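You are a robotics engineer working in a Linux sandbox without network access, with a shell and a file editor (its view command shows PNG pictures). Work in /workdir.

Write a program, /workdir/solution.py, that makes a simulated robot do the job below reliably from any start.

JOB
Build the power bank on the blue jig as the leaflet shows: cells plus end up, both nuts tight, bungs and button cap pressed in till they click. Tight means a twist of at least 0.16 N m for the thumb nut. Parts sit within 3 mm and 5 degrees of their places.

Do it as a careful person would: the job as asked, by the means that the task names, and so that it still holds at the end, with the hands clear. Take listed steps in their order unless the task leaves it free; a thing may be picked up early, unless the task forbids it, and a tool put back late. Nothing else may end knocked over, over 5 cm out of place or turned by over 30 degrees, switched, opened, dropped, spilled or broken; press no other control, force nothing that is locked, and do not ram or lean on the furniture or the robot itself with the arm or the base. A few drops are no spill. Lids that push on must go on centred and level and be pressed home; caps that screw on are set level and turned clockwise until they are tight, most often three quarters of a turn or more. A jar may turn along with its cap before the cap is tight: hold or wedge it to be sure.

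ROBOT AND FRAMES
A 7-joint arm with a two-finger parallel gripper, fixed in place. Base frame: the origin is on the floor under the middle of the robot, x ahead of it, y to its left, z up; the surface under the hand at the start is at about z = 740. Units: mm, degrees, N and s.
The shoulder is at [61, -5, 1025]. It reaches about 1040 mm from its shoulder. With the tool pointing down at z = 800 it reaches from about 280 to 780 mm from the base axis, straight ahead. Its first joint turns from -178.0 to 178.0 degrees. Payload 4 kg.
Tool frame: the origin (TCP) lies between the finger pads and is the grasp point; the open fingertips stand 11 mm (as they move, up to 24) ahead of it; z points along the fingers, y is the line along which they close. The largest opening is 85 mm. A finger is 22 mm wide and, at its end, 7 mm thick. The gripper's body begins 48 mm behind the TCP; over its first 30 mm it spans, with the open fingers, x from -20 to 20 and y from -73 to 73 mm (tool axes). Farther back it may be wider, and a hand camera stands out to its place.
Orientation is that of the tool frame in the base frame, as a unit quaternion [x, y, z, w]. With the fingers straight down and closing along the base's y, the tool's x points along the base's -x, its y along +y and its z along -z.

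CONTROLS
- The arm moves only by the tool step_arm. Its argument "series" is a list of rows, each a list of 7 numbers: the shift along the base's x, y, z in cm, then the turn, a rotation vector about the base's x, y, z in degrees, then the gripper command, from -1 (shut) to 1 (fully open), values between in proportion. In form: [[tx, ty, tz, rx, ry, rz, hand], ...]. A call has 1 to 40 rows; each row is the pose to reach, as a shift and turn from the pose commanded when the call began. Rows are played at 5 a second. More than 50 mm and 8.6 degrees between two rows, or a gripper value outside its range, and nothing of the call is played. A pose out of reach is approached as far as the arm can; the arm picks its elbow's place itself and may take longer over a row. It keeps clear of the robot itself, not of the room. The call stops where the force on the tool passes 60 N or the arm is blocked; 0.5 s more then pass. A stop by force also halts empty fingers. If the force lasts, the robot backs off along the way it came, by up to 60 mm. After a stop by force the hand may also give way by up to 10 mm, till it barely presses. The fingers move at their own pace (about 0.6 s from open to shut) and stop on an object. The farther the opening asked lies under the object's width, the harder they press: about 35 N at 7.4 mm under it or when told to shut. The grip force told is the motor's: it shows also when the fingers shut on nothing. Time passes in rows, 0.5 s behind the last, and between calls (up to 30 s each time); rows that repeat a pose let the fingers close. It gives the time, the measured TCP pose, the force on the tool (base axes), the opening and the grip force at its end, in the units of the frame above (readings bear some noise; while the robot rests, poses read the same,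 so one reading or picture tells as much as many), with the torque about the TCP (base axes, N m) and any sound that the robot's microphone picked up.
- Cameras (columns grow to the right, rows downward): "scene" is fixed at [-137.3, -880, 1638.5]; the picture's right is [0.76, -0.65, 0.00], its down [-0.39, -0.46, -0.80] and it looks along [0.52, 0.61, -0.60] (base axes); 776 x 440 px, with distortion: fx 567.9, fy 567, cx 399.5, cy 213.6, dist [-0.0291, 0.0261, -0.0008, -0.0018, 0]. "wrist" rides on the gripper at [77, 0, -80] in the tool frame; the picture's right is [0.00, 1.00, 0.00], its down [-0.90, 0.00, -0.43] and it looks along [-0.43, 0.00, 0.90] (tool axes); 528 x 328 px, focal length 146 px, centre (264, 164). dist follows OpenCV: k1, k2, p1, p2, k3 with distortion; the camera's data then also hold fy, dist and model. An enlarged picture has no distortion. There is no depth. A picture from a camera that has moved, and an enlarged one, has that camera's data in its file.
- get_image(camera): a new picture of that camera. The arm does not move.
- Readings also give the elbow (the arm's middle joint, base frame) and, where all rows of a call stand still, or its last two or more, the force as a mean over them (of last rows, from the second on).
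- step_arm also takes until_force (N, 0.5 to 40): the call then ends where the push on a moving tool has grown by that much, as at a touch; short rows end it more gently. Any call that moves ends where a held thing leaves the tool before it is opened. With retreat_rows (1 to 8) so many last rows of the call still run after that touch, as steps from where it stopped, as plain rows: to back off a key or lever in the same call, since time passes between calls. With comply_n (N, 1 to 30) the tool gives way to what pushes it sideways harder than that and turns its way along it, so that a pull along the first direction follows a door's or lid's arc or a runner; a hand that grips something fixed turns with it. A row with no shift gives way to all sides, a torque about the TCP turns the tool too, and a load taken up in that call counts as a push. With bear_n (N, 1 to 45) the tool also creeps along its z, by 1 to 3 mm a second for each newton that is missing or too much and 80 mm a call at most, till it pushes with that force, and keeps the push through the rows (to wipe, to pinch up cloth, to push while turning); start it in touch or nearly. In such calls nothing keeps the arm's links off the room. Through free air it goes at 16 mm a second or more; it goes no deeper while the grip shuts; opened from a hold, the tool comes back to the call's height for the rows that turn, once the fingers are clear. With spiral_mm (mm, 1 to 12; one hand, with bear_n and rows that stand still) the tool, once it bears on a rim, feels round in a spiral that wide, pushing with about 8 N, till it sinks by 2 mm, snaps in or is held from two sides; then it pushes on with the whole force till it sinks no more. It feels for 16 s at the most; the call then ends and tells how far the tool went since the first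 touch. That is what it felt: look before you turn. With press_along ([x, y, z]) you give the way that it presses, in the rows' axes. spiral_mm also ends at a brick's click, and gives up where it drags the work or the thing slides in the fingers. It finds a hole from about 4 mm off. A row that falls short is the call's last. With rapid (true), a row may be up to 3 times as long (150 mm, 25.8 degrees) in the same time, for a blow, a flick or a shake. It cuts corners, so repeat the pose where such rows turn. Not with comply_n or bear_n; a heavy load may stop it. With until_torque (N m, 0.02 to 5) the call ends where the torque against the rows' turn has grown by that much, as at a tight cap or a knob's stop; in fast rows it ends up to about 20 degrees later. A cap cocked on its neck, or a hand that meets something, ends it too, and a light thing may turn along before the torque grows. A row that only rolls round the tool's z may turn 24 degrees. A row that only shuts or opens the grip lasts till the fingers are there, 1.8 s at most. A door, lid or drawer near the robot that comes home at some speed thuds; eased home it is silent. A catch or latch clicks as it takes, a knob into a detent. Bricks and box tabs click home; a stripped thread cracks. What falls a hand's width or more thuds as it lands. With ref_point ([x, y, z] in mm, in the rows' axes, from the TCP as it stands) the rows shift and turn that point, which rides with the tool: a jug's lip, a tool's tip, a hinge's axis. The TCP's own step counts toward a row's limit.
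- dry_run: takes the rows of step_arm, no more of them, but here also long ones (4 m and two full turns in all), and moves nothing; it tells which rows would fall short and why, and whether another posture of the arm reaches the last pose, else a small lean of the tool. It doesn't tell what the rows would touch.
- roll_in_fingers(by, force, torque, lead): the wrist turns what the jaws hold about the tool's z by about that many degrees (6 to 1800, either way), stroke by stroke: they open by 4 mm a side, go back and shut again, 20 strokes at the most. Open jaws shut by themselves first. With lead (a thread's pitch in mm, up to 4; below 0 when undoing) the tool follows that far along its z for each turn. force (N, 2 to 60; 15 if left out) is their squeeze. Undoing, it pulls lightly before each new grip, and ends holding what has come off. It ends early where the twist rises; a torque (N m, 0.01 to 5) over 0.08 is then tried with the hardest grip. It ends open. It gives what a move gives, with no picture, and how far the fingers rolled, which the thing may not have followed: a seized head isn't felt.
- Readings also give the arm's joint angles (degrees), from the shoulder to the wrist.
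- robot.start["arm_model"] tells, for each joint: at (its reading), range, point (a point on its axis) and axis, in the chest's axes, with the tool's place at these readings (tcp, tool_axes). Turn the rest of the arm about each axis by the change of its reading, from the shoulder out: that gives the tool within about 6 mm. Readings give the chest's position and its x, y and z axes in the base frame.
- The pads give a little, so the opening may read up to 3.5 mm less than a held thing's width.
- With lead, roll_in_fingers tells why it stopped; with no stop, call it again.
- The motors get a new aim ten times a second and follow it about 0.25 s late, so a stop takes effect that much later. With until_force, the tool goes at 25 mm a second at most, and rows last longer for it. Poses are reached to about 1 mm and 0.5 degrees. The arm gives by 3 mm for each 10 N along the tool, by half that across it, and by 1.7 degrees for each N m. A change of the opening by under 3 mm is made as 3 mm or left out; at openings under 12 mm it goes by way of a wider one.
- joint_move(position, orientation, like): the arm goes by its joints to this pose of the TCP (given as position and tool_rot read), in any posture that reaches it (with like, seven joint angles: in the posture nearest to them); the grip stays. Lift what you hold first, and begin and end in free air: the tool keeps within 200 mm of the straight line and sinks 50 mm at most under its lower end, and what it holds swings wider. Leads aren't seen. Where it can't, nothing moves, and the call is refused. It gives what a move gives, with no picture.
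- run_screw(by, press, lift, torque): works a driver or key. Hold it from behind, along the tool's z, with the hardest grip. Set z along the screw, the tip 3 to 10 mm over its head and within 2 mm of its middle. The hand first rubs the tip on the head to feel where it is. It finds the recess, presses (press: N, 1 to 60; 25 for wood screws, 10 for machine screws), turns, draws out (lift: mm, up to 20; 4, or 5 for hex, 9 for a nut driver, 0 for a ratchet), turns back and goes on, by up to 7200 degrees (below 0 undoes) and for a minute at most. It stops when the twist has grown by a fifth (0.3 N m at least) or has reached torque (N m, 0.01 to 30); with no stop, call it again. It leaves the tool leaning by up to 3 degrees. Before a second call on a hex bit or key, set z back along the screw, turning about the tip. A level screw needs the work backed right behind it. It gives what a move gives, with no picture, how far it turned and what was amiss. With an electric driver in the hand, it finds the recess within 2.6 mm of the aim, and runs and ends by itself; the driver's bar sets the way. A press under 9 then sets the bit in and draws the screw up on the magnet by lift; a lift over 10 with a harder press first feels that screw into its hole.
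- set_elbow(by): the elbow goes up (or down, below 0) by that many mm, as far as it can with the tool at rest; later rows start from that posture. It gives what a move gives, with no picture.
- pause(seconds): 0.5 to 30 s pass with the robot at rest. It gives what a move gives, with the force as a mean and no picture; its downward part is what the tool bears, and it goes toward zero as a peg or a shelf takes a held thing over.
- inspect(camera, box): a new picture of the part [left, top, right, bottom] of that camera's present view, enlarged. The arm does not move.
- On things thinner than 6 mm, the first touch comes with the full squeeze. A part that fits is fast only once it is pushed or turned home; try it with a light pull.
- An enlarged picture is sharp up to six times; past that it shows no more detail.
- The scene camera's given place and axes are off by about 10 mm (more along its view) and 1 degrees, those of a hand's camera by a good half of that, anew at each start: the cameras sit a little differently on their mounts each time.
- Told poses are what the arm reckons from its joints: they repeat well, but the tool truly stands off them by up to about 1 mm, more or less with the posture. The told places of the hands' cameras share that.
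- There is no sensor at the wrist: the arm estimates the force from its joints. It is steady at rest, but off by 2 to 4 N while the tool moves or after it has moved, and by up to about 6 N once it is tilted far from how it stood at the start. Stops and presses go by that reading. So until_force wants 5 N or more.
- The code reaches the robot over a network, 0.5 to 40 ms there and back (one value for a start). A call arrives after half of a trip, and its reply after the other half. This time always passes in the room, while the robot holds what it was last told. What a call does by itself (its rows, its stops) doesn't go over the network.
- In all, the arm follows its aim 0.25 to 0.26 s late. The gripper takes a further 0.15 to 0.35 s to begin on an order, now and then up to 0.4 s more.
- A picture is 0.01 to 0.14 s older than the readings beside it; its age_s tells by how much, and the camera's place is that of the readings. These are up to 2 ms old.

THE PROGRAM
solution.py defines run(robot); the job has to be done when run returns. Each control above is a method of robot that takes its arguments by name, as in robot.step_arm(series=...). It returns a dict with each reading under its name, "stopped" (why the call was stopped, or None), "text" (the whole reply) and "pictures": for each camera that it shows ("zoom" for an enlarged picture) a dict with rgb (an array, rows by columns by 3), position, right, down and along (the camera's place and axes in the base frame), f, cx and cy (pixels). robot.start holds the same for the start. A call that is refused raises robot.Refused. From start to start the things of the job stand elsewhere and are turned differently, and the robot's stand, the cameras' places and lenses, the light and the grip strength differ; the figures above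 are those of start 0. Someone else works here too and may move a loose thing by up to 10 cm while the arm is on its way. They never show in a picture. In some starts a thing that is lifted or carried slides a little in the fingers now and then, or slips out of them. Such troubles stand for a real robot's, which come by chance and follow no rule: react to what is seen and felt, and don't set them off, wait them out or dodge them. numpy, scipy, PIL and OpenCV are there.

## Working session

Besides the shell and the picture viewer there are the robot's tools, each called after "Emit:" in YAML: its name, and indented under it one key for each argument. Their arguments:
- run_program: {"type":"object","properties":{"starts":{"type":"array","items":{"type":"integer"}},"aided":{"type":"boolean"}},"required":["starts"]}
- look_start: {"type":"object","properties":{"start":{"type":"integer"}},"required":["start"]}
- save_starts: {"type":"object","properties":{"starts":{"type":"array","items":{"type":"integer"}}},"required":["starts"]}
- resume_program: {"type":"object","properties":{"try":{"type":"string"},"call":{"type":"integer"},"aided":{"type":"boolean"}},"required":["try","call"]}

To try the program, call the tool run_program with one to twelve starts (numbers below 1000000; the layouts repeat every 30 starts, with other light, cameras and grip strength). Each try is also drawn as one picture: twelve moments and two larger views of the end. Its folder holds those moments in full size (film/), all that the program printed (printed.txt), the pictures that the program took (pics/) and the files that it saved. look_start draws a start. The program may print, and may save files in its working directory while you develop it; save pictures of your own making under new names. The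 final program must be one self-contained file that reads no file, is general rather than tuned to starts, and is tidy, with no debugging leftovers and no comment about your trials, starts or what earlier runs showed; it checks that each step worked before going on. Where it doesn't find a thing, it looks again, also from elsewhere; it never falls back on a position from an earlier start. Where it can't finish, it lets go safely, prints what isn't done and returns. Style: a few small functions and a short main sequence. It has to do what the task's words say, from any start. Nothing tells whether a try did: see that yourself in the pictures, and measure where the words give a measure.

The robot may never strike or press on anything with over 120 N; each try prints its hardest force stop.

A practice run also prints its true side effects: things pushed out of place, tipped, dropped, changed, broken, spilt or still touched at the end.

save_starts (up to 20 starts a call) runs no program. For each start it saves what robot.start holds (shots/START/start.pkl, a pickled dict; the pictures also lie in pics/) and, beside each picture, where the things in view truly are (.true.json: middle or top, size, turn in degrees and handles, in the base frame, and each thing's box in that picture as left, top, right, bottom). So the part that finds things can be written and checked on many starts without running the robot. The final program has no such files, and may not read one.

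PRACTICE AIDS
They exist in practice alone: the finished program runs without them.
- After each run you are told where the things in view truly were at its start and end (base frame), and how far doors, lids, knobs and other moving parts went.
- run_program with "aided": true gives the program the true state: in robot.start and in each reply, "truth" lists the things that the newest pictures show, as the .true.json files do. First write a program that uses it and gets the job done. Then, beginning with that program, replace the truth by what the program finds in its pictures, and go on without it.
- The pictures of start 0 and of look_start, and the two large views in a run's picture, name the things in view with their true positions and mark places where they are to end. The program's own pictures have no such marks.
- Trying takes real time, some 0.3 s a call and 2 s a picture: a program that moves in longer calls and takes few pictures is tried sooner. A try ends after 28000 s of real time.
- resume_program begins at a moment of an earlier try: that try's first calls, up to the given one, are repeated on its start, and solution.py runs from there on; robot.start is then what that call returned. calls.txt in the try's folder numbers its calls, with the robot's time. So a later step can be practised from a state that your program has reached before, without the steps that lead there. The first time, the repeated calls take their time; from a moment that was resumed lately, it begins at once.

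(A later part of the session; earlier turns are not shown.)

```bash
cd /workdir && ls && wc -l src/*.py && cat src/00_head.py src/10_geom.py src/20_arm.py
```

```text
__pycache__
build.py
collect.py
core.py
dev_solution.py
devlog.py
ds.py
ed.py
exp.py
fixck.py
lg.py
meas.py
ml.py
mont.py
off.py
old
pics
resume.py
resume.txt
runs
shots
solution.py
src
start0
t1.py
t2.py
t_cal.py
t_cal2.py
t_disc.py
t_elbow.py
t_fing.py
t_fing2.py
t_meas.py
t_plan.py
t_res.py
t_show.py
t_slide.py
tr.py
tt.sh
vs.py
   23 src/00_head.py
    1 src/05_dbg.py
   77 src/10_geom.py
  161 src/20_arm.py
  148 src/25_kinds.py
  172 src/30_view.py
  176 src/40_find.py
  194 src/50_bench.py
   94 src/60_plan.py
  227 src/70_work.py
 1273 total
"""Builds the power bank on its jig.

The hand camera surveys the table, and models of the parts are fitted to the edges in its
pictures. Each part is looked at closely, taken with a grip that suits both its spot and its
seat, measured in the hand, put in by feel and checked. Units: mm, degrees and N; poses are
4 x 4 matrices in the base frame.
"""
from copy import copy
from dataclasses import dataclass, field
from functools import lru_cache
from itertools import islice, product

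import cv2
import numpy as np
from numpy.linalg import inv, norm
from scipy.spatial import ConvexHull
from scipy.spatial.transform import Rotation


class Trouble(Exception):
    """A step did not work."""


# ---------------------------------------------------------------- geometry

UP = np.array([0.0, 0.0, 1.0])


def frame(place=(0, 0, 0), turn=(0, 0, 0)):
    """A pose from a place and a rotation vector."""
    pose = np.eye(4)
    pose[:3, :3] = Rotation.from_rotvec(turn, degrees=True).as_matrix()
    pose[:3, 3] = place
    return pose


def carry(pose, points):
    return np.asarray(points, float) @ pose[:3, :3].T + pose[:3, 3]


def nudged(pose, shift=(0, 0, 0), turn=(0, 0, 0)):
    """The pose shifted, and turned about its own origin, both in the base's axes."""
    out = frame(pose[:3, 3] + shift, turn)
    out[:3, :3] = out[:3, :3] @ pose[:3, :3]
    return out


def turn_between(start, end):
    return Rotation.from_matrix(end[:3, :3] @ start[:3, :3].T).as_rotvec(degrees=True)


def shift_between(start, end):
    return end[:3, 3] - start[:3, 3]


def blend(start, end, share):
    return nudged(start, share * shift_between(start, end), share * turn_between(start, end))


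def heading(vector):
    return np.degrees(np.arctan2(vector[..., 1], vector[..., 0]))


def wrapped(degrees):
    return (degrees + 180) % 360 - 180


def angle(a, b):
    return np.degrees(np.arccos(np.clip(a @ b / norm(a) / norm(b), -1, 1)))


def ring(length, width, radius, z, x=0.0, y=0.0):
    """A level rectangle with rounded corners."""
    quarter = np.repeat(np.arange(4), 7)
    a = (quarter + np.tile(np.linspace(0, 1, 7), 4)) * np.pi / 2
    centres = np.array([(1, 1), (-1, 1), (-1, -1), (1, -1)])[quarter] * (
        length / 2 - radius, width / 2 - radius)
    return np.c_[centres + radius * np.c_[np.cos(a), np.sin(a)] + (x, y), np.full(28, z)]


def circle(diameter, z, x=0.0, y=0.0):
    return ring(diameter, diameter, diameter / 2, z, x, y)


def block(length, width, radius, low, high, x=0.0, y=0.0, bevel=0.0):
    """The corners of a convex body with a rounded footprint and bevelled rims."""
    inner = (length - 2 * bevel, width - 2 * bevel, max(radius - bevel, 0))
    return np.vstack([ring(*inner, low, x, y), ring(length, width, radius, low + bevel, x, y),
                      ring(length, width, radius, high - bevel, x, y), ring(*inner, high, x, y)])


def faces(solid):
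    """The planes that bound a convex body."""
    return np.unique(ConvexHull(solid).equations.round(5), axis=0)


def drum(diameter, low, high, x=0.0, y=0.0, bevel=0.0):
    return block(diameter, diameter, diameter / 2, low, high, x, y, bevel)


# ---------------------------------------------------------------- the arm

SHOULDER = np.array([60.0, 0.0, 1025.0])
UPPER_ARM, FOREARM, WRIST_TO_TCP, LONGEST = 420.8, 314.3, 310.0, 716.0
WIDEST = 85.0


def tool_pose(place, yaw, lean=0.0):
    """Fingers down, the camera's side heading `yaw`, the fingers leaning to that side."""
    return frame(place, (0, 0, yaw)) @ frame(turn=(180, 0, 0)) @ frame(turn=(0, lean, 0))


def bearing(place):
    return heading(place - SHOULDER)


def twist(tool):
    """How far the camera's side is turned from facing away from the robot."""
    return wrapped(heading(tool[..., :3, 1]) + 90 - bearing(tool[..., :3, 3]))


def wrist(tool):
    return tool[..., :3, 3] - WRIST_TO_TCP * tool[..., :3, 2] - SHOULDER


def strain(tools):
    """How near each pose is to the arm's limits: 0 is easy, 1 and more is out of reach."""
    at = wrist(tools)
    span, out = norm(at, axis=-1), norm(at[..., :2], axis=-1)
    corner = (span ** 2 + FOREARM ** 2 - UPPER_ARM ** 2) / (2 * span * FOREARM)
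    slope = np.arctan2(at[..., 2], out) - np.arccos(np.clip(corner, -1, 1))
    along = (np.cos(slope) * (at * tools[..., :3, 2])[..., :2].sum(-1) / out
             + np.sin(slope) * tools[..., 2, 2])
    bend = np.degrees(np.arccos(np.clip(along, -1, 1)))
    return np.max([(norm(at + 40 * UP, axis=-1) - 675) / 40, (320 - span) / 50, (220 - out) / 100,
                   (bend - 95) / 15, (30 - bend) / 20, (abs(twist(tools)) - 120) / 50], axis=0).clip(0)


def drawn_in(tool, out):
    """The pose moved toward the robot until it is within reach and no farther out than `out`."""
    at, place = wrist(tool), tool[:3, 3] - SHOULDER
    excess = max(norm(at[:2]) - np.sqrt(max(LONGEST ** 2 - at[2] ** 2, 0)), norm(place[:2]) - out, 0)
    return nudged(tool, -excess * place * (1, 1, 0) / norm(place[:2]))


def fingertips(opening):
    """How far the fingertips stand ahead of the TCP."""
    return np.sqrt(57.15 ** 2 - (opening / 2 - 6) ** 2) - 32.55


def hand_boxes(opening):
    """The hand as boxes in the tool frame, each by its least and greatest corner."""
    half, tip = opening / 2, fingertips(opening)
    finger = [((-11, half, tip - 38), (11, half + 7, tip)),
              ((-8, half + 7, tip - 38), (8, half + 14, tip - 5)),
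              ((-14, half, tip - 52), (14, half + 30, tip - 36)),
              ((-19, 0.5 * half + 3, -90), (19, 64 + 0.22 * half, tip - 48))]
    pairs = [box for (x0, y0, z0), (x1, y1, z1) in finger
             for box in (((x0, y0, z0), (x1, y1, z1)), ((x0, -y1, z0), (x1, -y0, z1)))]
    body = [((-20, -42, -100), (20, 42, -48)), ((-45, -45, -350), (45, 45, -100)),
            ((62, -15, -120), (99, 15, -81)), ((-53, -20, -130), (-20, 20, -84)),
            ((35, -8, -135), (62, 8, -105)), ((35, -48, -180), (82, 48, -135))]
    return np.array(pairs + body, float)


@lru_cache
def hand_points(*openings):
    """Points all over the hand at these openings, those of the fingers first."""
    points = []
    for k, boxes in enumerate(zip(*map(hand_boxes, openings))):
        for low, high in np.unique(boxes, axis=0):
            counts = ((high - low) / (3.5 if k < 4 else 4.8 if low[2] > -200 else 14)).astype(int) + 2
            grid = np.array(list(product(*map(np.linspace, low, high, counts))))
            points.append(grid[(np.isclose(grid, low) | np.isclose(grid, high)).any(1)])
    return np.vstack(points).astype(np.float32)


class Arm:
    """Moves the robot by absolute poses and keeps its latest readings."""

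    def __init__(self, robot):
        self.robot, self.asked, self.sounds = robot, WIDEST, []
        self.note(robot.start)

    def note(self, reply, aim=None):
        """Takes over the readings; `aim` is the pose commanded, where that is known."""
        self.reply, self.opening = reply, reply["opening"]
        self.sounds += [reply.get("heard")]
        self.pose = frame(reply["position"],
                          Rotation.from_quat(reply["tool_rot"]).as_rotvec(degrees=True))
        lost = aim is None or norm(shift_between(aim, self.pose)) > 1.2
        self.aim = self.pose if lost else blend(aim, self.pose, 0.25)
        return reply

    @property
    def gripping(self):
        return self.opening > self.asked + 3

    def move(self, *poses, opening=None, step=40.0, rest=1, **stops):
        """Goes through the poses in straight rows; returns whether it was stopped."""
        self.asked = self.asked if opening is None else float(np.clip(opening, 0, WIDEST))
        path = [self.aim]
        for pose in poses:
            start = path[-1]
            count = int(max(norm(shift_between(start, pose)) / step,
                            norm(turn_between(start, pose)) / 8) + 0.999)
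            path += [blend(start, pose, (k + 1) / count) for k in range(count)]
        path = path[1:] + path[-1:] * max(rest, len(path) == 1)
        start, size = self.aim, 40 if stops else 20
        for first in range(0, len(path), size):
            part = path[first:first + size]
            rows = [[*(shift_between(start, pose) / 10), *turn_between(start, pose),
                     2 * self.asked / WIDEST - 1] for pose in part]
            reply = self.robot.step_arm(series=np.array(rows).tolist(), **stops)
            start = part[-1]
            self.note(reply, None if reply["stopped"] else start)
            if reply["stopped"]:
                return True
        return False

    def travel(self, goal, height, opening=None):
        """Goes up to `height`, round the robot's base to above the goal, and down to it."""
        legs = [[drawn_in(nudged(pose, UP * rise), np.inf)
                 for rise in np.linspace(0, max(0, height - pose[2, 3]), 4)[1:]]
                for pose in (self.aim, goal)]
        far = norm(shift_between(self.aim, goal)[:2]) > 150
        ends = [drawn_in(leg[-1], 630 if far else np.inf) for leg in legs]
        polar = np.array([(bearing(pose[:3, 3]), norm((pose[:3, 3] - SHOULDER)[:2]), pose[2, 3],
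                           twist(pose)) for pose in ends])
        tilts = [frame(turn=(0, 0, -around - turned)) @ pose
                 for pose, (around, _, _, turned) in zip(ends, polar)]
        swing = []
        for share in np.linspace(0, 1, int(abs(polar[1] - polar[0])[[0, 3]].max() / 15) + 2):
            around, out, z, turned = polar[0] + share * (polar[1] - polar[0])
            pose = frame(turn=(0, 0, around + turned)) @ blend(*tilts, share)
            pose[:3, 3] = carry(frame(SHOULDER * (1, 1, 0), (0, 0, around)), (out, 0, z))
            swing.append(drawn_in(pose, np.inf))
        if self.move(*legs[0], *swing, *legs[1][::-1], goal, opening=opening):
            raise Trouble(f"the arm was stopped on its way ({self.reply['stopped']})")
        aside = np.cross(UP, wrist(self.pose))
        if abs((self.reply["elbow"] - SHOULDER) @ aside) > 140 * norm(aside):
            self.note(self.robot.set_elbow(by=300), self.aim)

    def lower(self, tool, *heights, force=6):
        """Lowers the tool by feel through these heights above a pose, slowly near each of them;
        returns the height at which it ended."""
        path = {round(height + near, 1) for height in heights for near in range(-2, 3)
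                if heights[-1] <= height + near < self.aim[2, 3] - tool[2, 3] - 0.5}
        self.move(*(nudged(tool, UP * height) for height in sorted(path, reverse=True)),
                  step=4, until_force=force)
        say("lower", heights, "end", shift_between(tool, self.pose), bool(self.reply["stopped"]), self.reply["wrist_force"], self.reply["wrist_torque"], self.opening)  # DBG
        return self.pose[2, 3] - tool[2, 3]

    def unwind(self):
        """Takes a posture from which the wrist can turn far both ways."""
        home = tool_pose((500, 0, 1010), 0)
        self.note(self.robot.joint_move(
            position=home[:3, 3].tolist(), like=[0, 20, 0, 90, 0, 70, 0],
            orientation=Rotation.from_matrix(home[:3, :3]).as_quat().tolist()))
```

```bash
cd /workdir && cat src/25_kinds.py src/30_view.py
```

```text
# ---------------------------------------------------------------- what the things look like

def tinted(hue, least, most=2.0):
    """Rates pixels by their hue and saturation, where the table counts as white."""
    def rate(rgb):
        red, green, blue = cv2.split(rgb)
        strength, shade = cv2.cartToPolar(red - (green + blue) / 2, 0.866 * (green - blue))
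        strength /= cv2.max(cv2.max(red, green), blue) + 0.1
        return (np.clip(2 - abs(wrapped(np.degrees(shade) - hue)) / 18, 0, 1)
                * np.clip(np.minimum(strength / least - 0.5, 3 - 2 * strength / most), 0, 1))
    return rate


def dark(rgb):
    return np.clip((0.55 - cv2.max(rgb[..., 0], cv2.max(rgb[..., 1], rgb[..., 2]))) / 0.25, 0, 1)


def pale(rgb):
    return 4 * np.log(rgb[..., 1] + 0.1) - 3 * GREY(rgb)


def circles(diameter, z, *places):
    return [circle(diameter, z, x) for x in places or (0,)]


def both_ends(height, *rings):
    """The rings on top, and the same on the underside."""
    return [*rings, *((points * (1, 1, -1) + (0, 0, height))[::-1] for points in rings)]


@dataclass(eq=False)
class Kind:
    """A model whose origin is the middle of its underside, with x along its length."""
    name: str
    colour: object                             # rates pixels; None for bare steel
    bodies: list                               # convex bodies that make its silhouette
    marks: list = field(default_factory=list)  # flat outlines, seen where they run anticlockwise
    holes: list = field(default_factory=list)  # marks that are darker within
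    extras: list = field(default_factory=list)  # more bodies, that only stand in the way
    count: int = 1
    period: int = 180    # it looks the same after this turn about z; 0 if it is round
    flips: bool = False    # either end may be up
    loose: bool = True
    grip: tuple = (0, 0, 0)  # the width to grip, and from what height to what height

    def __post_init__(self):
        self.corners = np.vstack(self.bodies)
        self.size = np.ptp(self.corners, axis=0).tolist()
        self.middle = (self.corners.min(0) + self.corners.max(0)) / 2

    def twins(self):
        """The turns about its middle that leave it the same."""
        return np.array([frame(self.middle, (0, 0, spin)) @ frame(turn=(flip, 0, 0))
                         @ frame(-self.middle) for flip in (0, 180)[:1 + self.flips]
                         for spin in range(0, 360, self.period or 15)])

    def rests(self, leaning=False):
        """The ways it can rest or lean on a level floor, each with its period about the vertical."""
        lying = 180 if self.flips else 360
        turns = [((0, 0, 0), self.period), ((90, 0, 0), lying)]
        turns += [((0, 90, 0), lying)] * bool(self.period)
        turns += [((180, 0, 0), self.period)] * (not self.flips)
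        if leaning:
            turns = [(carry(frame(turn=UP * way), (tilt, 0, 0)), 360) for tilt in range(
                20, 90 if self.flips else 170, 25) for way in range(0, self.period or 1, 45)]
        for turn, period in turns if self.loose and self.size[0] < 30 else turns[:1]:
            points = carry(frame(turn=turn), self.corners)
            middle = carry(frame(turn=turn), self.middle)
            yield frame((-middle[0], -middle[1], -points[:, 2].min()), turn), period


RODS = (-69, 69)
POCKETS = (-52.5, -31.5, -10.5, 10.5, 31.5, 52.5)
SLOTS = (-32, 32)
BLUE, GREY = tinted(219, 0.25), tinted(220, 0.06, 0.22)
SOCKETS = [block(23.5, 15.5, 0, 8, 16, 116.5, -75), block(23.5, 15.5, 0, 8, 16, 116.5, -25),
           drum(16.5, 8, 16, 116.5, 25)]
SLOPE = frame(turn=(120, 0, 0))  # the leaflet leans back; it is known by its blue panel

JIG = Kind("jig", BLUE, [block(209.2, 84.5, 0, 0, 12)], loose=False,
           marks=[ring(209.2, 84.5, 0, 12), *(ring(5.4, 43.6, 0, 19.7, x) for x in (-82.1, 82.1)),
                  *(ring(29.8, 5.4, 0, 19.7, x, y) for x in (-64.6, 64.6) for y in (-19.1, 19.1)),
                  *(circle(7.6, 13.8, x, y) for x in (-95.9, 95.9) for y in (-33.4, 33.4))],
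           extras=[block(36, 44, 0, 12, 21, x) for x in (-67, 67)])
TRAY = Kind("tray", GREY, [block(300, 206, 0, 0, 8)], period=360, loose=False,
            marks=[body[-28:] for body in SOCKETS],
            holes=[ring(13, 5.6, 0, 16, 116.5, -75), ring(13, 5.6, 0, 16, 116.5, -25),
                   circle(7.4, 16, 116.5, 25)],
            extras=SOCKETS + [drum(4, 8, 13, 60, y) for y in (-75, -25, 25, 75)])
RACK = Kind("rack", GREY, [block(200, 100, 3, 0, 25)], loose=False)
LEAFLET = Kind("leaflet", BLUE, [carry(SLOPE, block(150, 60.3, 0, 0, 0.2, 0, 45))], period=360,
               loose=False, extras=[carry(SLOPE, block(420, 30, 0, 0, 40, 118, up))
                                    for up in range(15, 300, 30)])
CRADLE = Kind("cradle", dark, [block(158, 32, 3, 0, 10), block(152, 26, 2, 10, 24)],
              marks=circles(18.9, 24, *POCKETS), extras=[drum(5, 24, 120, x) for x in RODS],
              grip=(26, 11, 24))
CELL = Kind("cell", tinted(258, 0.16), [drum(18.3, 0, 65, bevel=0.4)], count=6, period=0,
            marks=[circle(15.4, 65)], holes=[circle(8, 65)], grip=(18.3, 0, 65))
PILLAR = Kind("pillar", tinted(42, 0.3), [drum(11.6, 0, 46, bevel=0.6)], count=2, period=0,
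              holes=both_ends(46, circle(6, 46)), flips=True, grip=(11.6, 0, 46))
BAR = Kind("contact bar", tinted(3, 0.22), [block(150, 24, 2, 0, 9)],
           marks=circles(6.2, 9, *RODS), grip=(24, 0, 9))
SPACER = Kind("spacer", pale, [drum(11.7, 0, 9, bevel=0.4)], count=2, period=0, flips=True,
              marks=both_ends(9, circle(11, 9)), holes=both_ends(9, circle(6, 9)),
              grip=(11.7, 0, 9))
BOARD = Kind("board", tinted(148, 0.14), [block(150, 24, 1, 0, 1.8)],
             marks=circles(6.1, 1.8, *RODS), extras=[block(90, 18, 0, 1.8, 12)], grip=(24, 0, 1.8))
SLEEVE = Kind("sleeve", tinted(23, 0.3), [block(158, 32, 2.8, 0, 91)], flips=True,
              marks=both_ends(91, ring(154, 28, 1, 91)), grip=(32, 0, 91))
LID = Kind("lid", dark, [block(158, 32, 3, 0, 8)], grip=(32, 0, 8),
           marks=[*circles(6.1, 8, *RODS), circle(7.4, 8), *(ring(13.2, 5.6, 0, 8, x) for x in SLOTS)])
NUT = Kind("thumb nut", None, [drum(22.4, 0, 12, bevel=0.8)], count=2, period=0, flips=True,
           marks=both_ends(12, circle(20.8, 12)), holes=both_ends(12, circle(5.5, 12)),
           grip=(22.4, 0, 12))
CAP = Kind("button cap", tinted(54, 0.3), [drum(14, 6, 16.4, bevel=1.2), drum(6.9, 0, 7)],
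           marks=[circle(11.6, 16.4), circle(6.9, 0)[::-1]], period=0, grip=(14, 6, 16.4))
BUNG = Kind("bung", BLUE, [block(19, 12, 1.4, 7, 16, bevel=1.4), block(12.5, 5, 0, 0, 8)],
            marks=[ring(12.5, 5, 0, 0)[::-1]], count=2, grip=(12, 7, 16))
FINGERS = Kind("fingers", None, [carry(frame((0, y, -7.9), (90, 0, 0)), block(21.9, 38.6, 4.5, -3.25, 3.25))
                                 for y in (-46.1, 46.1)])
ROD = Kind("rod", None, [drum(5, 100, 120, bevel=0.9)], period=0)


@dataclass(eq=False)
class Thing:
    kind: Kind
    pose: np.ndarray
    score: float = 0.0
    seated: bool = False
    held: np.ndarray = None  # its pose in the tool frame while it is in the hand
    failures: int = 0

    @property
    def middle(self):
        return carry(self.pose, self.kind.middle)

    def levelled(self):
        """The thing turned about its middle onto the side that is nearest to facing down."""
        up = self.pose[2, :3]
        sides = np.vstack([np.eye(3), [up * (1, 1, 0) / (norm(up[:2]) + 1e-9) * (not self.kind.period)]])
        side = max([*sides, *-sides], key=lambda side: side @ up)
        turn = Rotation.align_vectors([UP], [self.pose[:3, :3] @ side])[0].as_rotvec(degrees=True)
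        return Thing(self.kind, nudged(self.pose @ frame(self.kind.middle), turn=turn) @ frame(-self.kind.middle))

    def solids(self):
        return [carry(self.pose, body) for body in self.kind.bodies + self.kind.extras]


# ---------------------------------------------------------------- the hand camera

MOUNT = np.array([[0, -0.90286, -0.42993, 77], [1, 0, 0, 0],
                  [0, -0.42993, 0.90286, -80], [0, 0, 0, 1]])
FOCAL, PICTURE = 145.6, np.array([528.0, 328.0])
RIM, MARK, HOLE = range(3)


class Camera:
    """The hand camera, with its place on the hand and the colour that it gives the table."""

    def __init__(self, arm):
        self.arm, self.mount, self.white = arm, MOUNT, np.ones(3, np.float32)

    def look(self, point, width):
        """An enlarged picture that is about `width` mm wide at the point."""
        x, y, z = carry(inv(self.arm.pose @ self.mount), point)
        half = PICTURE / 2 * np.clip(width * FOCAL / z / PICTURE[0], 1 / 7, 1)
        middle = np.clip(PICTURE / 2 + FOCAL * np.array([x, y]) / z, half, PICTURE - half)
        box = np.r_[middle - half, middle + half].tolist()
        reply = self.arm.robot.inspect(camera="wrist", box=box)
        return View(self, reply["pictures"]["zoom"])

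    def station(self, point, distance, turned=0, lean=0, aside=0):
        """A tool pose within reach that has the point in clear view, that far ahead and aside."""
        poses = []
        for more in (0, 10, -10, 20, -20, 30, 40, 50):
            pose = tool_pose(point, bearing(point) + turned, lean)
            outward = frame(turn=(0, 0, bearing(point)))[:3, 1]
            pose = nudged(pose, turn=-more * outward) @ frame((-70, aside, 80 - distance))
            poses.append((strain(pose) + abs(more) / 100, pose))
        return min(poses, key=lambda pair: pair[0])[1]


class View:
    """A picture with the pose of the tool that took it."""

    def __init__(self, camera, picture):
        self.camera, self.tones = camera, {}
        self.focal, self.centre = picture["f"], np.array([picture["cx"], picture["cy"]]) - 0.5
        self.rgb = cv2.GaussianBlur(picture["rgb"].astype(np.float32), (0, 0), 0.8)
        axes = np.array([picture["right"], picture["down"], picture["along"]]).T
        self.tool = frame(camera.arm.pose[:3, 3],
                          Rotation.from_matrix(axes @ MOUNT[:3, :3].T).as_rotvec(degrees=True))
        self.screens = [faces(carry(self.tool, list(product(*box.T))))
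                        for box in hand_boxes(camera.arm.opening)[:9]]

    def behind(self, solids):
        """The same view, aware that these solids hide what is behind them."""
        view = copy(self)
        view.screens = self.screens[:9] + [faces(solid) for solid in solids]
        return view

    @property
    def eye(self):
        return self.tool @ self.camera.mount

    def project(self, points):
        seen = carry(inv(self.eye), points)
        return seen[..., :2] / np.maximum(seen[..., 2:], 1) * self.focal + self.centre

    def scale(self, point):
        """Pixels to the mm at a point."""
        return self.focal / max(carry(inv(self.eye), point)[2], 1)

    def shows(self, points, margin=3):
        """Which of the points are in the picture and not hidden."""
        pixels, eye = self.project(points), self.eye[:3, 3]
        seen = (pixels > margin).all(1) & (pixels < PICTURE - 1 - margin).all(1)
        for planes in self.screens:
            slope = (points - eye) @ planes[:, :3].T + 1e-9
            cut = (0.2 - planes[:, :3] @ eye - planes[:, 3]) / slope
            enter, leave = np.where(slope < 0, cut, 0).max(1), np.where(slope > 0, cut, 1).min(1)
            seen &= enter > np.minimum(leave, 0.99)
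        return seen

    def tone(self, kind):
        """How much each pixel has the colour of this kind."""
        if kind.colour not in self.tones:
            blown = ((self.rgb.max(2) > 245) & (self.rgb.min(2) > 185))[..., None]
            self.tones[kind.colour] = kind.colour(np.where(blown, 1.3, self.rgb / self.camera.white))
        return self.tones[kind.colour]

    def outline(self, kind, pose, count):
        """Points on the model's edges, their normals in the picture, and the sorts of edge."""
        loops, rims, eye = [], len(kind.bodies), carry(inv(pose), self.eye[:3, 3])
        for k, points in enumerate(kind.bodies + kind.marks + kind.holes):
            pixels = self.project(carry(pose, points)).astype(np.float32)
            facing = np.cross(points[7] - points[0], points[14] - points[7])
            if k < rims or angle(facing, eye - points[0]) < 72:
                hull = cv2.convexHull(pixels, returnPoints=False)[:, 0]
                hull = np.r_[hull, hull[0]]
                steps = np.diff(pixels[hull], axis=0)
                sides = np.maximum(norm(steps, axis=1), 1e-6)
                sort = RIM if k < rims else MARK if k < rims + len(kind.marks) else HOLE
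                loops.append((points[hull], pixels[hull[1:]], sides,
                              steps[:, ::-1] * (1, -1) / sides[:, None], sort))
        gap = sum(loop[2].sum() for loop in loops) / count
        found = []
        for k, (points, _, sides, normals, sort) in enumerate(loops):
            ends = np.r_[0, np.cumsum(sides)]
            number = max(int(ends[-1] / gap * (2 if sort == HOLE else 1)), 6)
            along = (np.arange(number) + 0.5) * ends[-1] / number
            side = np.searchsorted(ends, along) - 1
            share = ((along - ends[side]) / sides[side])[:, None]
            spots = points[side] * (1 - share) + points[side + 1] * share
            keep = np.ones(number, bool)
            for _, corners, _, outward, _ in (loops[:k] + loops[k + 1:rims]) * (sort == RIM):
                offsets = self.project(carry(pose, spots))[:, None] - corners
                keep &= (offsets * outward).sum(2).max(1) > -0.5
            found.append((spots[keep], normals[side][keep], np.full(keep.sum(), sort)))
        return [np.concatenate(column) for column in zip(*found)]

    def edges(self, kind, pose, reach):
        """Pairs points of the model with the picture's edges up to `reach` pixels from them."""
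        points, normals, sort = self.outline(kind, pose, 160)
        seen = self.shows(carry(pose, points))
        points, normals, sort = points[seen], normals[seen], sort[seen]
        pixels = self.project(carry(pose, points))
        if not len(points):
            return points, pixels, normals, np.zeros(0)
        offsets = np.arange(-int(2 * reach) - 5, int(2 * reach) + 6) / 2
        line = (pixels[:, None] + offsets[:, None] * normals[:, None]).astype(np.float32)
        colours = sample(self.rgb, line)
        slope = norm(colours[:, 5:-3] - colours[:, 3:-5], axis=2)
        weight = slope / (slope + 0.05 * colours[:, 4:-4].mean(2) + 2)
        aside = (normals[:, None, ::-1] * (0.75, -0.75)).astype(np.float32)
        across = norm(sample(self.rgb, line + aside) - sample(self.rgb, line - aside), axis=2)
        weight /= 1 + (across[:, 4:-4] / (slope + 1e-3)) ** 2
        weight[sort == HOLE] *= (colours[:, 5:-3] > colours[:, 3:-5]).mean(2)[sort == HOLE]
        if kind.colour:
            tone = sample(self.tone(kind), line)
            weight[sort == RIM] *= np.clip(2 * (tone[:, :-8] - tone[:, 8:]), 0.25, 1)[sort == RIM]
        offsets = offsets[5:-5]
        before, peak, after = slope[:, :-2], slope[:, 1:-1], slope[:, 2:]
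        weight = weight[:, 1:-1] * ((peak >= before) & (peak > after))
        best = np.arange(len(points)), np.argmax(
            weight * np.sqrt(peak) * np.exp(-(offsets / reach) ** 2), axis=1)
        fine = (before - after)[best] / np.minimum((before - 2 * peak + after)[best], -1e-6)
        pixels += (offsets[best[1]] + np.clip(fine, -1, 1) / 4)[:, None] * normals
        return points, pixels, normals, weight[best]

    def evidence(self, kind, shrink):
        """For 16 ways of the normal, maps of the edges of each sort."""
        def small(picture):
            return cv2.resize(picture, None, fx=shrink, fy=shrink, interpolation=cv2.INTER_AREA)

        def slopes(picture):
            return [cv2.Sobel(picture, -1, x, 1 - x) / 8 for x in (1, 0)]

        rgb = small(self.rgb)
        across, down = slopes(rgb / (cv2.blur(rgb.mean(2), (3, 3))[..., None] + 40)
                              * np.float32(0.25) + np.log(rgb + 20) * np.float32(0.75))
        xx, xy, yy = (across * across).sum(2), (across * down).sum(2), (down * down).sum(2)
        strength = np.sqrt(xx + yy)
        tone = slopes(small(self.tone(kind))) if kind.colour else None
        maps = np.zeros((3, 16, *strength.shape), np.float32)
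        for way in range(16):
            c, s = np.float32(np.cos(way * np.pi / 8)), np.float32(np.sin(way * np.pi / 8))
            share = (c * c * xx + 2 * c * s * xy + s * s * yy) / (xx + yy + 1e-9)
            edge = share ** 3 * strength / (strength + 0.06)
            gate = np.clip(-6 * (c * tone[0] + s * tone[1]), 0.25, 1) if tone else 1
            rising = c * across[..., 1] + s * down[..., 1] > 0
            for sort, layer in ((RIM, edge * gate), (MARK, edge), (HOLE, edge * rising)):
                maps[sort, way] = cv2.GaussianBlur(layer, (3, 3), 0)
        return np.pad(maps, ((0, 0), (0, 0), (1, 1), (1, 1)), constant_values=0.12)


def sample(picture, places):
    return cv2.remap(picture, places, None, cv2.INTER_LINEAR, borderMode=cv2.BORDER_REPLICATE)
```

```bash
cd /workdir && cat src/40_find.py src/50_bench.py
```

```text
# ---------------------------------------------------------------- finding and measuring things

RESTING = (20, 20, 1.0, 0.5, 0.5, 20)  # how far a pose may be off: shifts, then turns
TIPPED = (20, 20, 5, 20, 20, 20)


def adjust(kind, views, place, slack, reaches):
    """Finds the numbers for which the pose `place(numbers)` best fits the pictures' edges."""
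    numbers, firmness = np.zeros(len(slack)), np.diag(1 / np.square(slack))
    for reach in reaches:
        pairs = [(view, *view.edges(kind, place(numbers), reach)) for view in views]

        def misses(values):
            pose = place(values)
            return np.concatenate([((view.project(carry(pose, points)) - pixels) * normals).sum(1)
                                   for view, points, pixels, normals, _ in pairs])

        weight = np.concatenate([pair[-1] for pair in pairs]) ** 2
        miss = misses(numbers)
        slope = np.array([misses(numbers + 0.01 * unit) - miss for unit in np.eye(len(slack))]) * 100
        change = np.zeros(len(slack))
        for _ in range(5):
            trust = weight / (1 + (3 * (miss + change @ slope) / reach) ** 2) / reach
            change = -np.linalg.solve(slope * trust @ slope.T + firmness,
                                      slope @ (trust * miss) + firmness @ numbers)
        numbers = numbers + change
    return place(numbers)


def rate(kind, pose, views):
    """How well the pictures bear out the model's outline on all of its sides, from 0 to 1.
    Each picture may be a little off, as the arm's poses are."""
    borne, wanted = np.zeros(8), np.zeros(8)
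    for view in views:
        reach = max(1.5, 0.6 * view.scale(pose[:3, 3]))
        own = adjust(kind, [view], lambda numbers: nudged(pose, view.eye[:3, :2] @ numbers),
                     (0.2, 0.2), (2 * reach, reach)[:2 * len(views) - 2])
        points, pixels, normals, weight = view.edges(kind, own, reach)
        miss = ((view.project(carry(own, points)) - pixels) * normals).sum(1)
        sides = np.cos(np.radians(heading(normals)[:, None] - np.arange(0, 360, 45))).clip(0) ** 4
        borne += weight * np.exp(-(miss / reach) ** 2) @ sides
        wanted += sides.sum(0)
    return np.exp(np.log((borne + 0.25) / (wanted + 1) + 0.04).mean())


def fit(thing, views, slack=RESTING, off=2.0, axes=np.eye(3)):
    """The thing moved onto its edges from up to `off` mm away; the slack is along `axes`."""
    kind, pivot = thing.kind, thing.pose @ frame(thing.kind.middle)

    def place(numbers):
        return nudged(pivot, axes @ numbers[:3], axes @ numbers[3:]) @ frame(-kind.middle)

    widest = max(2.5, off * max(view.scale(thing.middle) for view in views))
    pose = adjust(kind, views, place, slack, np.geomspace(widest, max(1.5, widest / 6), 5))
    if len(views) == 1 and slack not in (RESTING, TIPPED): show(views[0], thing, Thing(kind, pose))  # DBG
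    return Thing(kind, pose, rate(kind, pose, views))


def scan(kind, views, poses, shifts, step):
    """Scores every pose at every shift, coarsely."""
    middle = carry(poses[0], kind.middle)
    scores = np.zeros((len(poses), len(shifts)))
    for view in views:
        shrink = min(1.0, 1.2 / step / view.scale(middle))
        maps = view.evidence(kind, shrink)
        moves = view.project(middle + shifts) - view.project(middle)
        for score, pose in zip(scores, poses):
            points, normals, sort = view.outline(kind, pose, 48)
            at = np.rint((view.project(carry(pose, points)) + moves[:, None] + 0.5) * shrink + 0.5)
            at = np.clip(at, 0, np.array(maps.shape[:1:-1]) - 1).astype(int)
            way = np.rint(heading(normals) / 22.5).astype(int) % 16
            share = 1 / np.sqrt(((normals @ normals.T) ** 4).sum(1))
            score += np.sqrt(maps[sort, way, at[..., 1], at[..., 0]]) @ share / share.sum() / len(views)
    return scores ** 2


def search(kind, views, spot, span, floors, tries=3, leaning=False):
    """The likeliest way for a thing of this kind to rest within `span` mm of the spot."""
    step, poses = span / 10, []
    for rest, period in kind.rests(leaning):
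        length = np.ptp(carry(rest, kind.corners), axis=0)[:2].max()
        yaws = np.linspace(0, period, int(np.radians(period) * length / step / 3.5) + 1, False)
        poses += [frame((*spot[:2], floors[0]), (0, 0, yaw)) @ rest for yaw in yaws
                  if kind is not LEAFLET or abs(yaw - 90) < 40]
    grid = np.linspace(-span, span, 21)
    shifts = np.array(list(product(np.subtract(floors, floors[0]), grid, grid)))[:, ::-1]
    scores = scan(kind, views, poses, shifts, step).reshape(len(poses), len(floors), -1)
    tops, picks = scores.max(2), []
    for k, level in zip(*np.unravel_index(np.argsort(-tops, axis=None), tops.shape)):
        pose = nudged(poses[k], shifts[level * scores.shape[2] + scores[k, level].argmax()])
        if len(picks) == tries * len(floors) or tops[k, level] < 0.7 * tops.max():
            break
        if all(level != other or norm(turn_between(pose, near)) > 25 for other, near in picks):
            picks.append((level, pose))
    return best_of(fit(Thing(kind, pose), views, TIPPED if leaning else RESTING, 2 * step + leaning)
                   for _, pose in picks)


def best_of(things):
    return max(things, key=lambda thing: thing.score, default=None)


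def measure(kind, views, spot, floors):
    """How a thing near the spot rests, whether flat on a floor or leaning on something."""
    span = 7 + 0.05 * max(kind.size)
    flat = search(kind, views, spot, span, floors, 4)
    tipped = fit(flat, views, TIPPED, 3)
    if kind.size[0] < 30 and flat.score < 0.65:
        tipped = best_of([tipped, search(kind, views, spot, span, floors[:1], 8, leaning=True)])
    tipped = fit(tipped, views, TIPPED, 2)
    flat = best_of([flat, fit(tipped.levelled(), views)])
    say("measure", desc(flat), desc(tipped))  # DBG
    [show(view, flat, tipped) for view in views]  # DBG
    return tipped if tipped.score > flat.score + 0.05 else flat


def hints(kind, view, z, known):
    """How much each pixel suggests a thing of this kind that isn't known yet."""
    if kind.colour in (None, pale):
        size = int(26 * view.focal / (view.eye[2, 3] - z)) | 1
        light, window = np.log(view.rgb[..., 1] + 20), np.ones((size, size), np.uint8)
        picture = 3 * (cv2.morphologyEx(light, cv2.MORPH_CLOSE, window)
                       - cv2.morphologyEx(light, cv2.MORPH_OPEN, window))
    else:
        picture = view.tone(kind).copy()
    for thing in known:
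        bearer = thing.kind is TRAY and kind.loose or thing.kind is RACK and kind in (CELL, PILLAR)
        for solid in thing.solids()[bearer:]:
            pixels = cv2.convexHull(view.project(solid).clip(-9999, 9999).astype(np.int32))
            cv2.fillConvexPoly(picture, pixels, 0)
            cv2.polylines(picture, [pixels], True, 0, 5)
    return np.minimum(picture, 1)


def spots(kind, views, area, z, known):
    """Places in the area (least and greatest x, y) where such a thing may be, the likeliest first."""
    corner, size = area[0], ((area[1] - area[0]) / 2).astype(int)
    total, cover = np.zeros((2, size[1], size[0]), np.float32)
    for view in views:
        lens = np.array([[view.focal, 0, view.centre[0]], [0, view.focal, view.centre[1]], [0, 0, 1]])
        warp = lens @ inv(view.eye)[:3] @ [[2, 0, corner[0]], [0, 2, corner[1]], [0, 0, z], [0, 0, 1]]
        picture = hints(kind, view, z, known)
        for layer, source in ((total, picture), (cover, np.ones_like(picture))):
            layer += cv2.warpPerspective(source, warp, tuple(map(int, size)),
                                         flags=cv2.INTER_LINEAR | cv2.WARP_INVERSE_MAP)
    radius = max(kind.size[:2]) / 4
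    heat = cv2.GaussianBlur(total / np.maximum(cover, 1), (0, 0), radius * 0.6)
    least = 0.02 * kind.size[1] / kind.size[0]
    while heat.max() > max(least, 0):
        _, top, _, at = cv2.minMaxLoc(heat)
        least = max(least, top * 0.08)
        cv2.circle(heat, at, int(radius * 1.5) + 2, 0, -1)
        yield np.r_[corner + 2 * np.array(at), z]


def calibrate(camera, jig, views, play):
    """Corrects the camera's place on the hand from views of the jig, whose height is known.
    The camera may turn about the TCP, and shift by about `play` mm."""
    def place(numbers):
        camera.mount = frame(numbers[4:7], numbers[7:]) @ mount
        return frame(jig.pose[:3, 3] + numbers[:3], UP * (heading(jig.pose[:3, 0]) + numbers[3]))

    mount, slack = camera.mount, (20, 20, 0.01, 5, play, play, play, 1, 1, 1)
    pose = adjust(JIG, views, place, slack, np.geomspace(4 + 4.5 * play, 1.5, 10))
    return Thing(JIG, pose, rate(JIG, pose, views))


def align(camera, view):
    """Shifts the camera's place on the hand so that it sees the open fingers where they are."""
    fingers, view.screens = Thing(FINGERS, view.tool), []
    for off in (3, 0.5):
        fingers = fit(fingers, [view], (5, 5, 5, 0.01, 0.01, 0.01), off)
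    camera.mount = inv(fingers.pose) @ view.eye
    return fingers


# ---------------------------------------------------------------- the bench

TABLE = np.array([(-345.0, -615.0), (440.0, 615.0)])  # its corners, from the jig that is fixed on it
TALLEST = 135.0


class Relief:
    """The height of the table, the walls and some solids, each grown by a margin."""

    def __init__(self, bench, solids, margin):
        self.corner = bench.area[0] - 200
        self.heights = np.full(np.ptp(TABLE, axis=0).astype(int) + 210, bench.table, np.float32)
        self.heights[-10:] = self.heights[:, -10:] = bench.table + 2000
        for solid in sorted(solids, key=lambda solid: solid[:, 2].max()):
            outline = np.rint(16 * (solid[:, :2] - self.corner)[:, ::-1]).astype(np.int32)
            cv2.fillConvexPoly(self.heights, cv2.convexHull(outline), solid[:, 2].max(), shift=4)
        window = cv2.getStructuringElement(cv2.MORPH_ELLIPSE, (2 * margin + 1,) * 2)
        self.heights = cv2.dilate(self.heights, window)

    def depth(self, points):
        """How far each point lies under the surface."""
        at = (points[:, :2] - self.corner + 0.5).astype(int).clip(0, np.array(self.heights.shape) - 1)
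        return self.heights[at[:, 0], at[:, 1]] - points[:, 2]


class Bench:
    """What is known of the table and the things on it."""

    def __init__(self, arm):
        self.arm, self.camera = arm, Camera(arm)
        self.table, self.things, self.jig, self.area = 740.0, [], None, None

    def others(self, thing=None):
        return [other for other in self.things if other is not thing]

    def built(self, kind):
        return [thing for thing in self.things if thing.kind is kind and thing.seated]

    def relief(self, margin, without=None, more=()):
        solids = [solid for thing in self.others(without) for solid in thing.solids()]
        return Relief(self, solids + list(more), margin)

    def travel(self, goal, load=np.zeros((0, 3)), opening=None):
        """Goes to a pose with the hand, and the load's points in it, passing above everything."""
        points = np.vstack([hand_points(int(self.arm.asked)), load])
        hang = max(-(points @ pose[2, :3]).min() for pose in (self.arm.aim, goal))
        self.arm.travel(goal, self.table + TALLEST + 15 + hang, opening)

    def glance(self, point, distance, width, turned=0, lean=0, aside=0):
        """A picture of a point from as near to that distance as the things around it allow."""
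        pose = self.camera.station(point, distance, turned, lean, aside)
        if self.things:
            relief = self.relief(12)
            for farther in range(0, 200, 20):
                pose = self.camera.station(point, distance + farther, turned, lean, aside)
                if relief.depth(carry(pose, hand_points(int(WIDEST)))).max() < -20:
                    break
            else:
                pose = self.camera.station(point, distance + 100, 0, 35)
        self.travel(pose)
        return self.camera.look(point, width)

    def find_jig(self):
        """Finds the jig, and with it the table and the camera's true place on the hand."""
        for y in (0, 250, -250):
            spot = np.array([550, y, self.table])
            view = self.glance(spot, 380, 800)
            self.camera.white = np.median(view.rgb[:200].reshape(-1, 3), axis=0)
            area = spot[:2] + np.array([(-250, -400), (200, 400)])
            found = [search(JIG, [view], at, 50, [self.table])
                     for at in islice(spots(JIG, [view], area, self.table + 12, []), 4)]
            jig = best_of(found)
            if jig and jig.score > 0.3:
                views = [self.glance(jig.middle, 235, width, turned, lean) for turned, lean, width
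                         in ((100, 10, 420), (-100, 10, 420), (0, -15, 300), (0, 28, 300))]
                close = self.camera.look(self.arm.pose[:3, 3], 130)
                jig.pose[2, 3] = self.touch(np.r_[jig.middle[:2], self.table + 12]) - 12
                jig = calibrate(self.camera, jig, views + [view], 8)
                fingers = align(self.camera, close)
                self.jig = calibrate(self.camera, jig, views + [view], 0.01)
                say("jig", desc(self.jig), fingers.score, shift_between(close.tool, fingers.pose), (self.camera.mount - MOUNT)[:3, 3], turn_between(MOUNT, self.camera.mount))  # DBG
                if min(self.jig.score, fingers.score) > 0.4:
                    self.table, self.things = self.jig.pose[2, 3], [self.jig]
                    self.area = self.jig.middle[:2] + TABLE
                    return
        raise Trouble("the jig was not found")

    def touch(self, point):
        """The height of the surface near a point, as the shut fingers feel it."""
        tool = tool_pose(point + UP * fingertips(0), 0)
        self.travel(nudged(tool, 15 * UP), opening=0)
        height = self.arm.lower(tool, 4, 0, -4, -8)
        self.arm.move(nudged(tool, 40 * UP))
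        self.arm.move(opening=WIDEST)
        return point[2] + height

    def survey(self, lean=0):
        """Pictures of the whole table."""
        places = [self.jig.pose[:3, 3] + (x, y, 0) for k, y in enumerate(range(-460, 461, 230))
                  for x in (-190, 30, 250)[::(-1) ** k]]
        return [self.glance(place, 370, 470, -bearing(place), lean) for place in places]

    def floors(self, kind, spot, ground):
        """The heights at which a thing near this spot could rest."""
        near = spot * (1, 1, 0) + circle(kind.size[1] + 20, 0)
        levels = [0] * bool(ground.depth(near).min() < self.table + 4 or kind in (CELL, PILLAR))
        if kind.loose and ground.depth(near).max() > self.table + 4:
            levels += [8, 16] if kind in (BAR, BOARD, LID) else [8]
        return self.table + np.array(levels or [0])

    def discover(self, kind, views, without=None):
        """Things of this kind that the pictures seem to show and that are new, the best first."""
        known, ground, found = self.others(without), self.relief(0, without), []
        limit = 50 if kind.colour in (None, pale) else 2 * kind.count + 2
        for spot in islice(spots(kind, views, self.area, self.table + kind.middle[2] + 3, known), limit):
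            near = [view for view in views if view.shows(spot[None], -0.2 * kind.size[0])[0]]
            if near:
                found.append(search(kind, near, spot, 8 + 0.18 * max(kind.size),
                                    self.floors(kind, spot, ground), tries=2))
        distinct = []
        for thing in sorted(found, key=lambda thing: -thing.score):
            if ground.depth(thing.middle[None])[0] < 3 and all(
                    norm((thing.middle - other.middle)[:2]) > 0.9 * kind.size[1] for other in distinct):
                distinct.append(thing)
        return distinct

    def take_stock(self, lean=0):
        """Surveys the table anew for everything that isn't built in yet."""
        views = self.survey(lean)
        self.camera.white = np.median([view.rgb[::8, ::8] for view in views], axis=(0, 1, 2))
        self.things = [thing for thing in self.things if thing.seated or not thing.kind.loose]
        for kind in (LEAFLET, TRAY, RACK, SLEEVE, BAR, BOARD, CRADLE, LID, CELL, PILLAR, BUNG, CAP,
                     NUT, SPACER):
            wanted = kind.count - sum(thing.kind is kind for thing in self.things)
            if wanted:
                self.things += [thing for thing in self.discover(kind, views)[:wanted]
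                                if thing.score > 0.2]
        say("stock", *[desc(thing) for thing in self.things])  # DBG

    def near(self, thing):
        """The solids that may hide some of a thing."""
        bottom = carry(thing.pose, thing.kind.corners)[:, 2].min()
        return [solid for other in self.others(thing) for solid in other.solids()
                if solid[:, 2].max() > bottom + 4 and norm(solid.mean(0) - thing.middle) < 300
                ] + thing.solids()[len(thing.kind.bodies):]

    def watch(self, thing):
        """A picture of a thing from where the hand is."""
        view = self.camera.look(thing.middle, 45 + 1.5 * max(thing.kind.size))
        return view.behind(self.near(thing))

    def examine(self, thing):
        """Looks at a thing from two sides and measures how it rests; the score tells if it does."""
        kind, size = thing.kind, max(thing.kind.size)
        views = [self.glance(thing.middle, 170 + 0.4 * size, 60 + 1.7 * size, turned, 20)
                 .behind(self.near(thing)) for turned in (-50, 50)]
        return measure(kind, views, thing.middle, self.floors(kind, thing.middle, self.relief(0, thing)))

    def look_around(self, thing):
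        """Seeks a thing that isn't where it was; returns whether something like it turned up."""
        views = [self.glance(thing.middle, 340, 480, turned, 12) for turned in (-60, 60)]
        found = self.discover(thing.kind, views, thing)
        say("around", *[desc(other) for other in found[:3]])  # DBG
        if found:
            thing.pose = found[0].pose
        return bool(found)

    def locate(self, kind):
        """A loose thing of this kind, freshly measured."""
        for lean in (15, -15, 0, None):
            loose = [thing for thing in self.things if thing.kind is kind and not thing.seated]
            for thing in sorted(loose, key=lambda thing: norm(thing.middle - SHOULDER) + 1000 * thing.failures):
                seen = self.examine(thing)
                if seen.score < 0.35 and self.look_around(thing):
                    seen = self.examine(thing)
                if seen.score >= 0.35:
                    thing.pose, thing.score = seen.pose, seen.score
                    return thing
            if lean is not None:
                self.take_stock(lean)
        raise Trouble(f"no {kind.name} was found")

    def free_spot(self, thing):
        """The middle of a clear patch of table that the arm reaches well."""
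        relief = self.relief(0, thing)
        room = cv2.distanceTransform((relief.heights < self.table + 1).astype(np.uint8), cv2.DIST_L2, 5)
        places = np.dstack(np.indices(room.shape)) + relief.corner
        worth = (np.minimum(room, 70 + thing.kind.size[0] / 2)
                 - 0.3 * abs(norm(places - SHOULDER[:2], axis=2) - 430)
                 - 0.03 * norm(places - self.jig.middle[:2], axis=2))
        on_table = ((places > self.area[0] + 90) & (places < self.area[1] - 150)).all(2)
        return np.r_[places[on_table][worth[on_table].argmax()], self.table]
```

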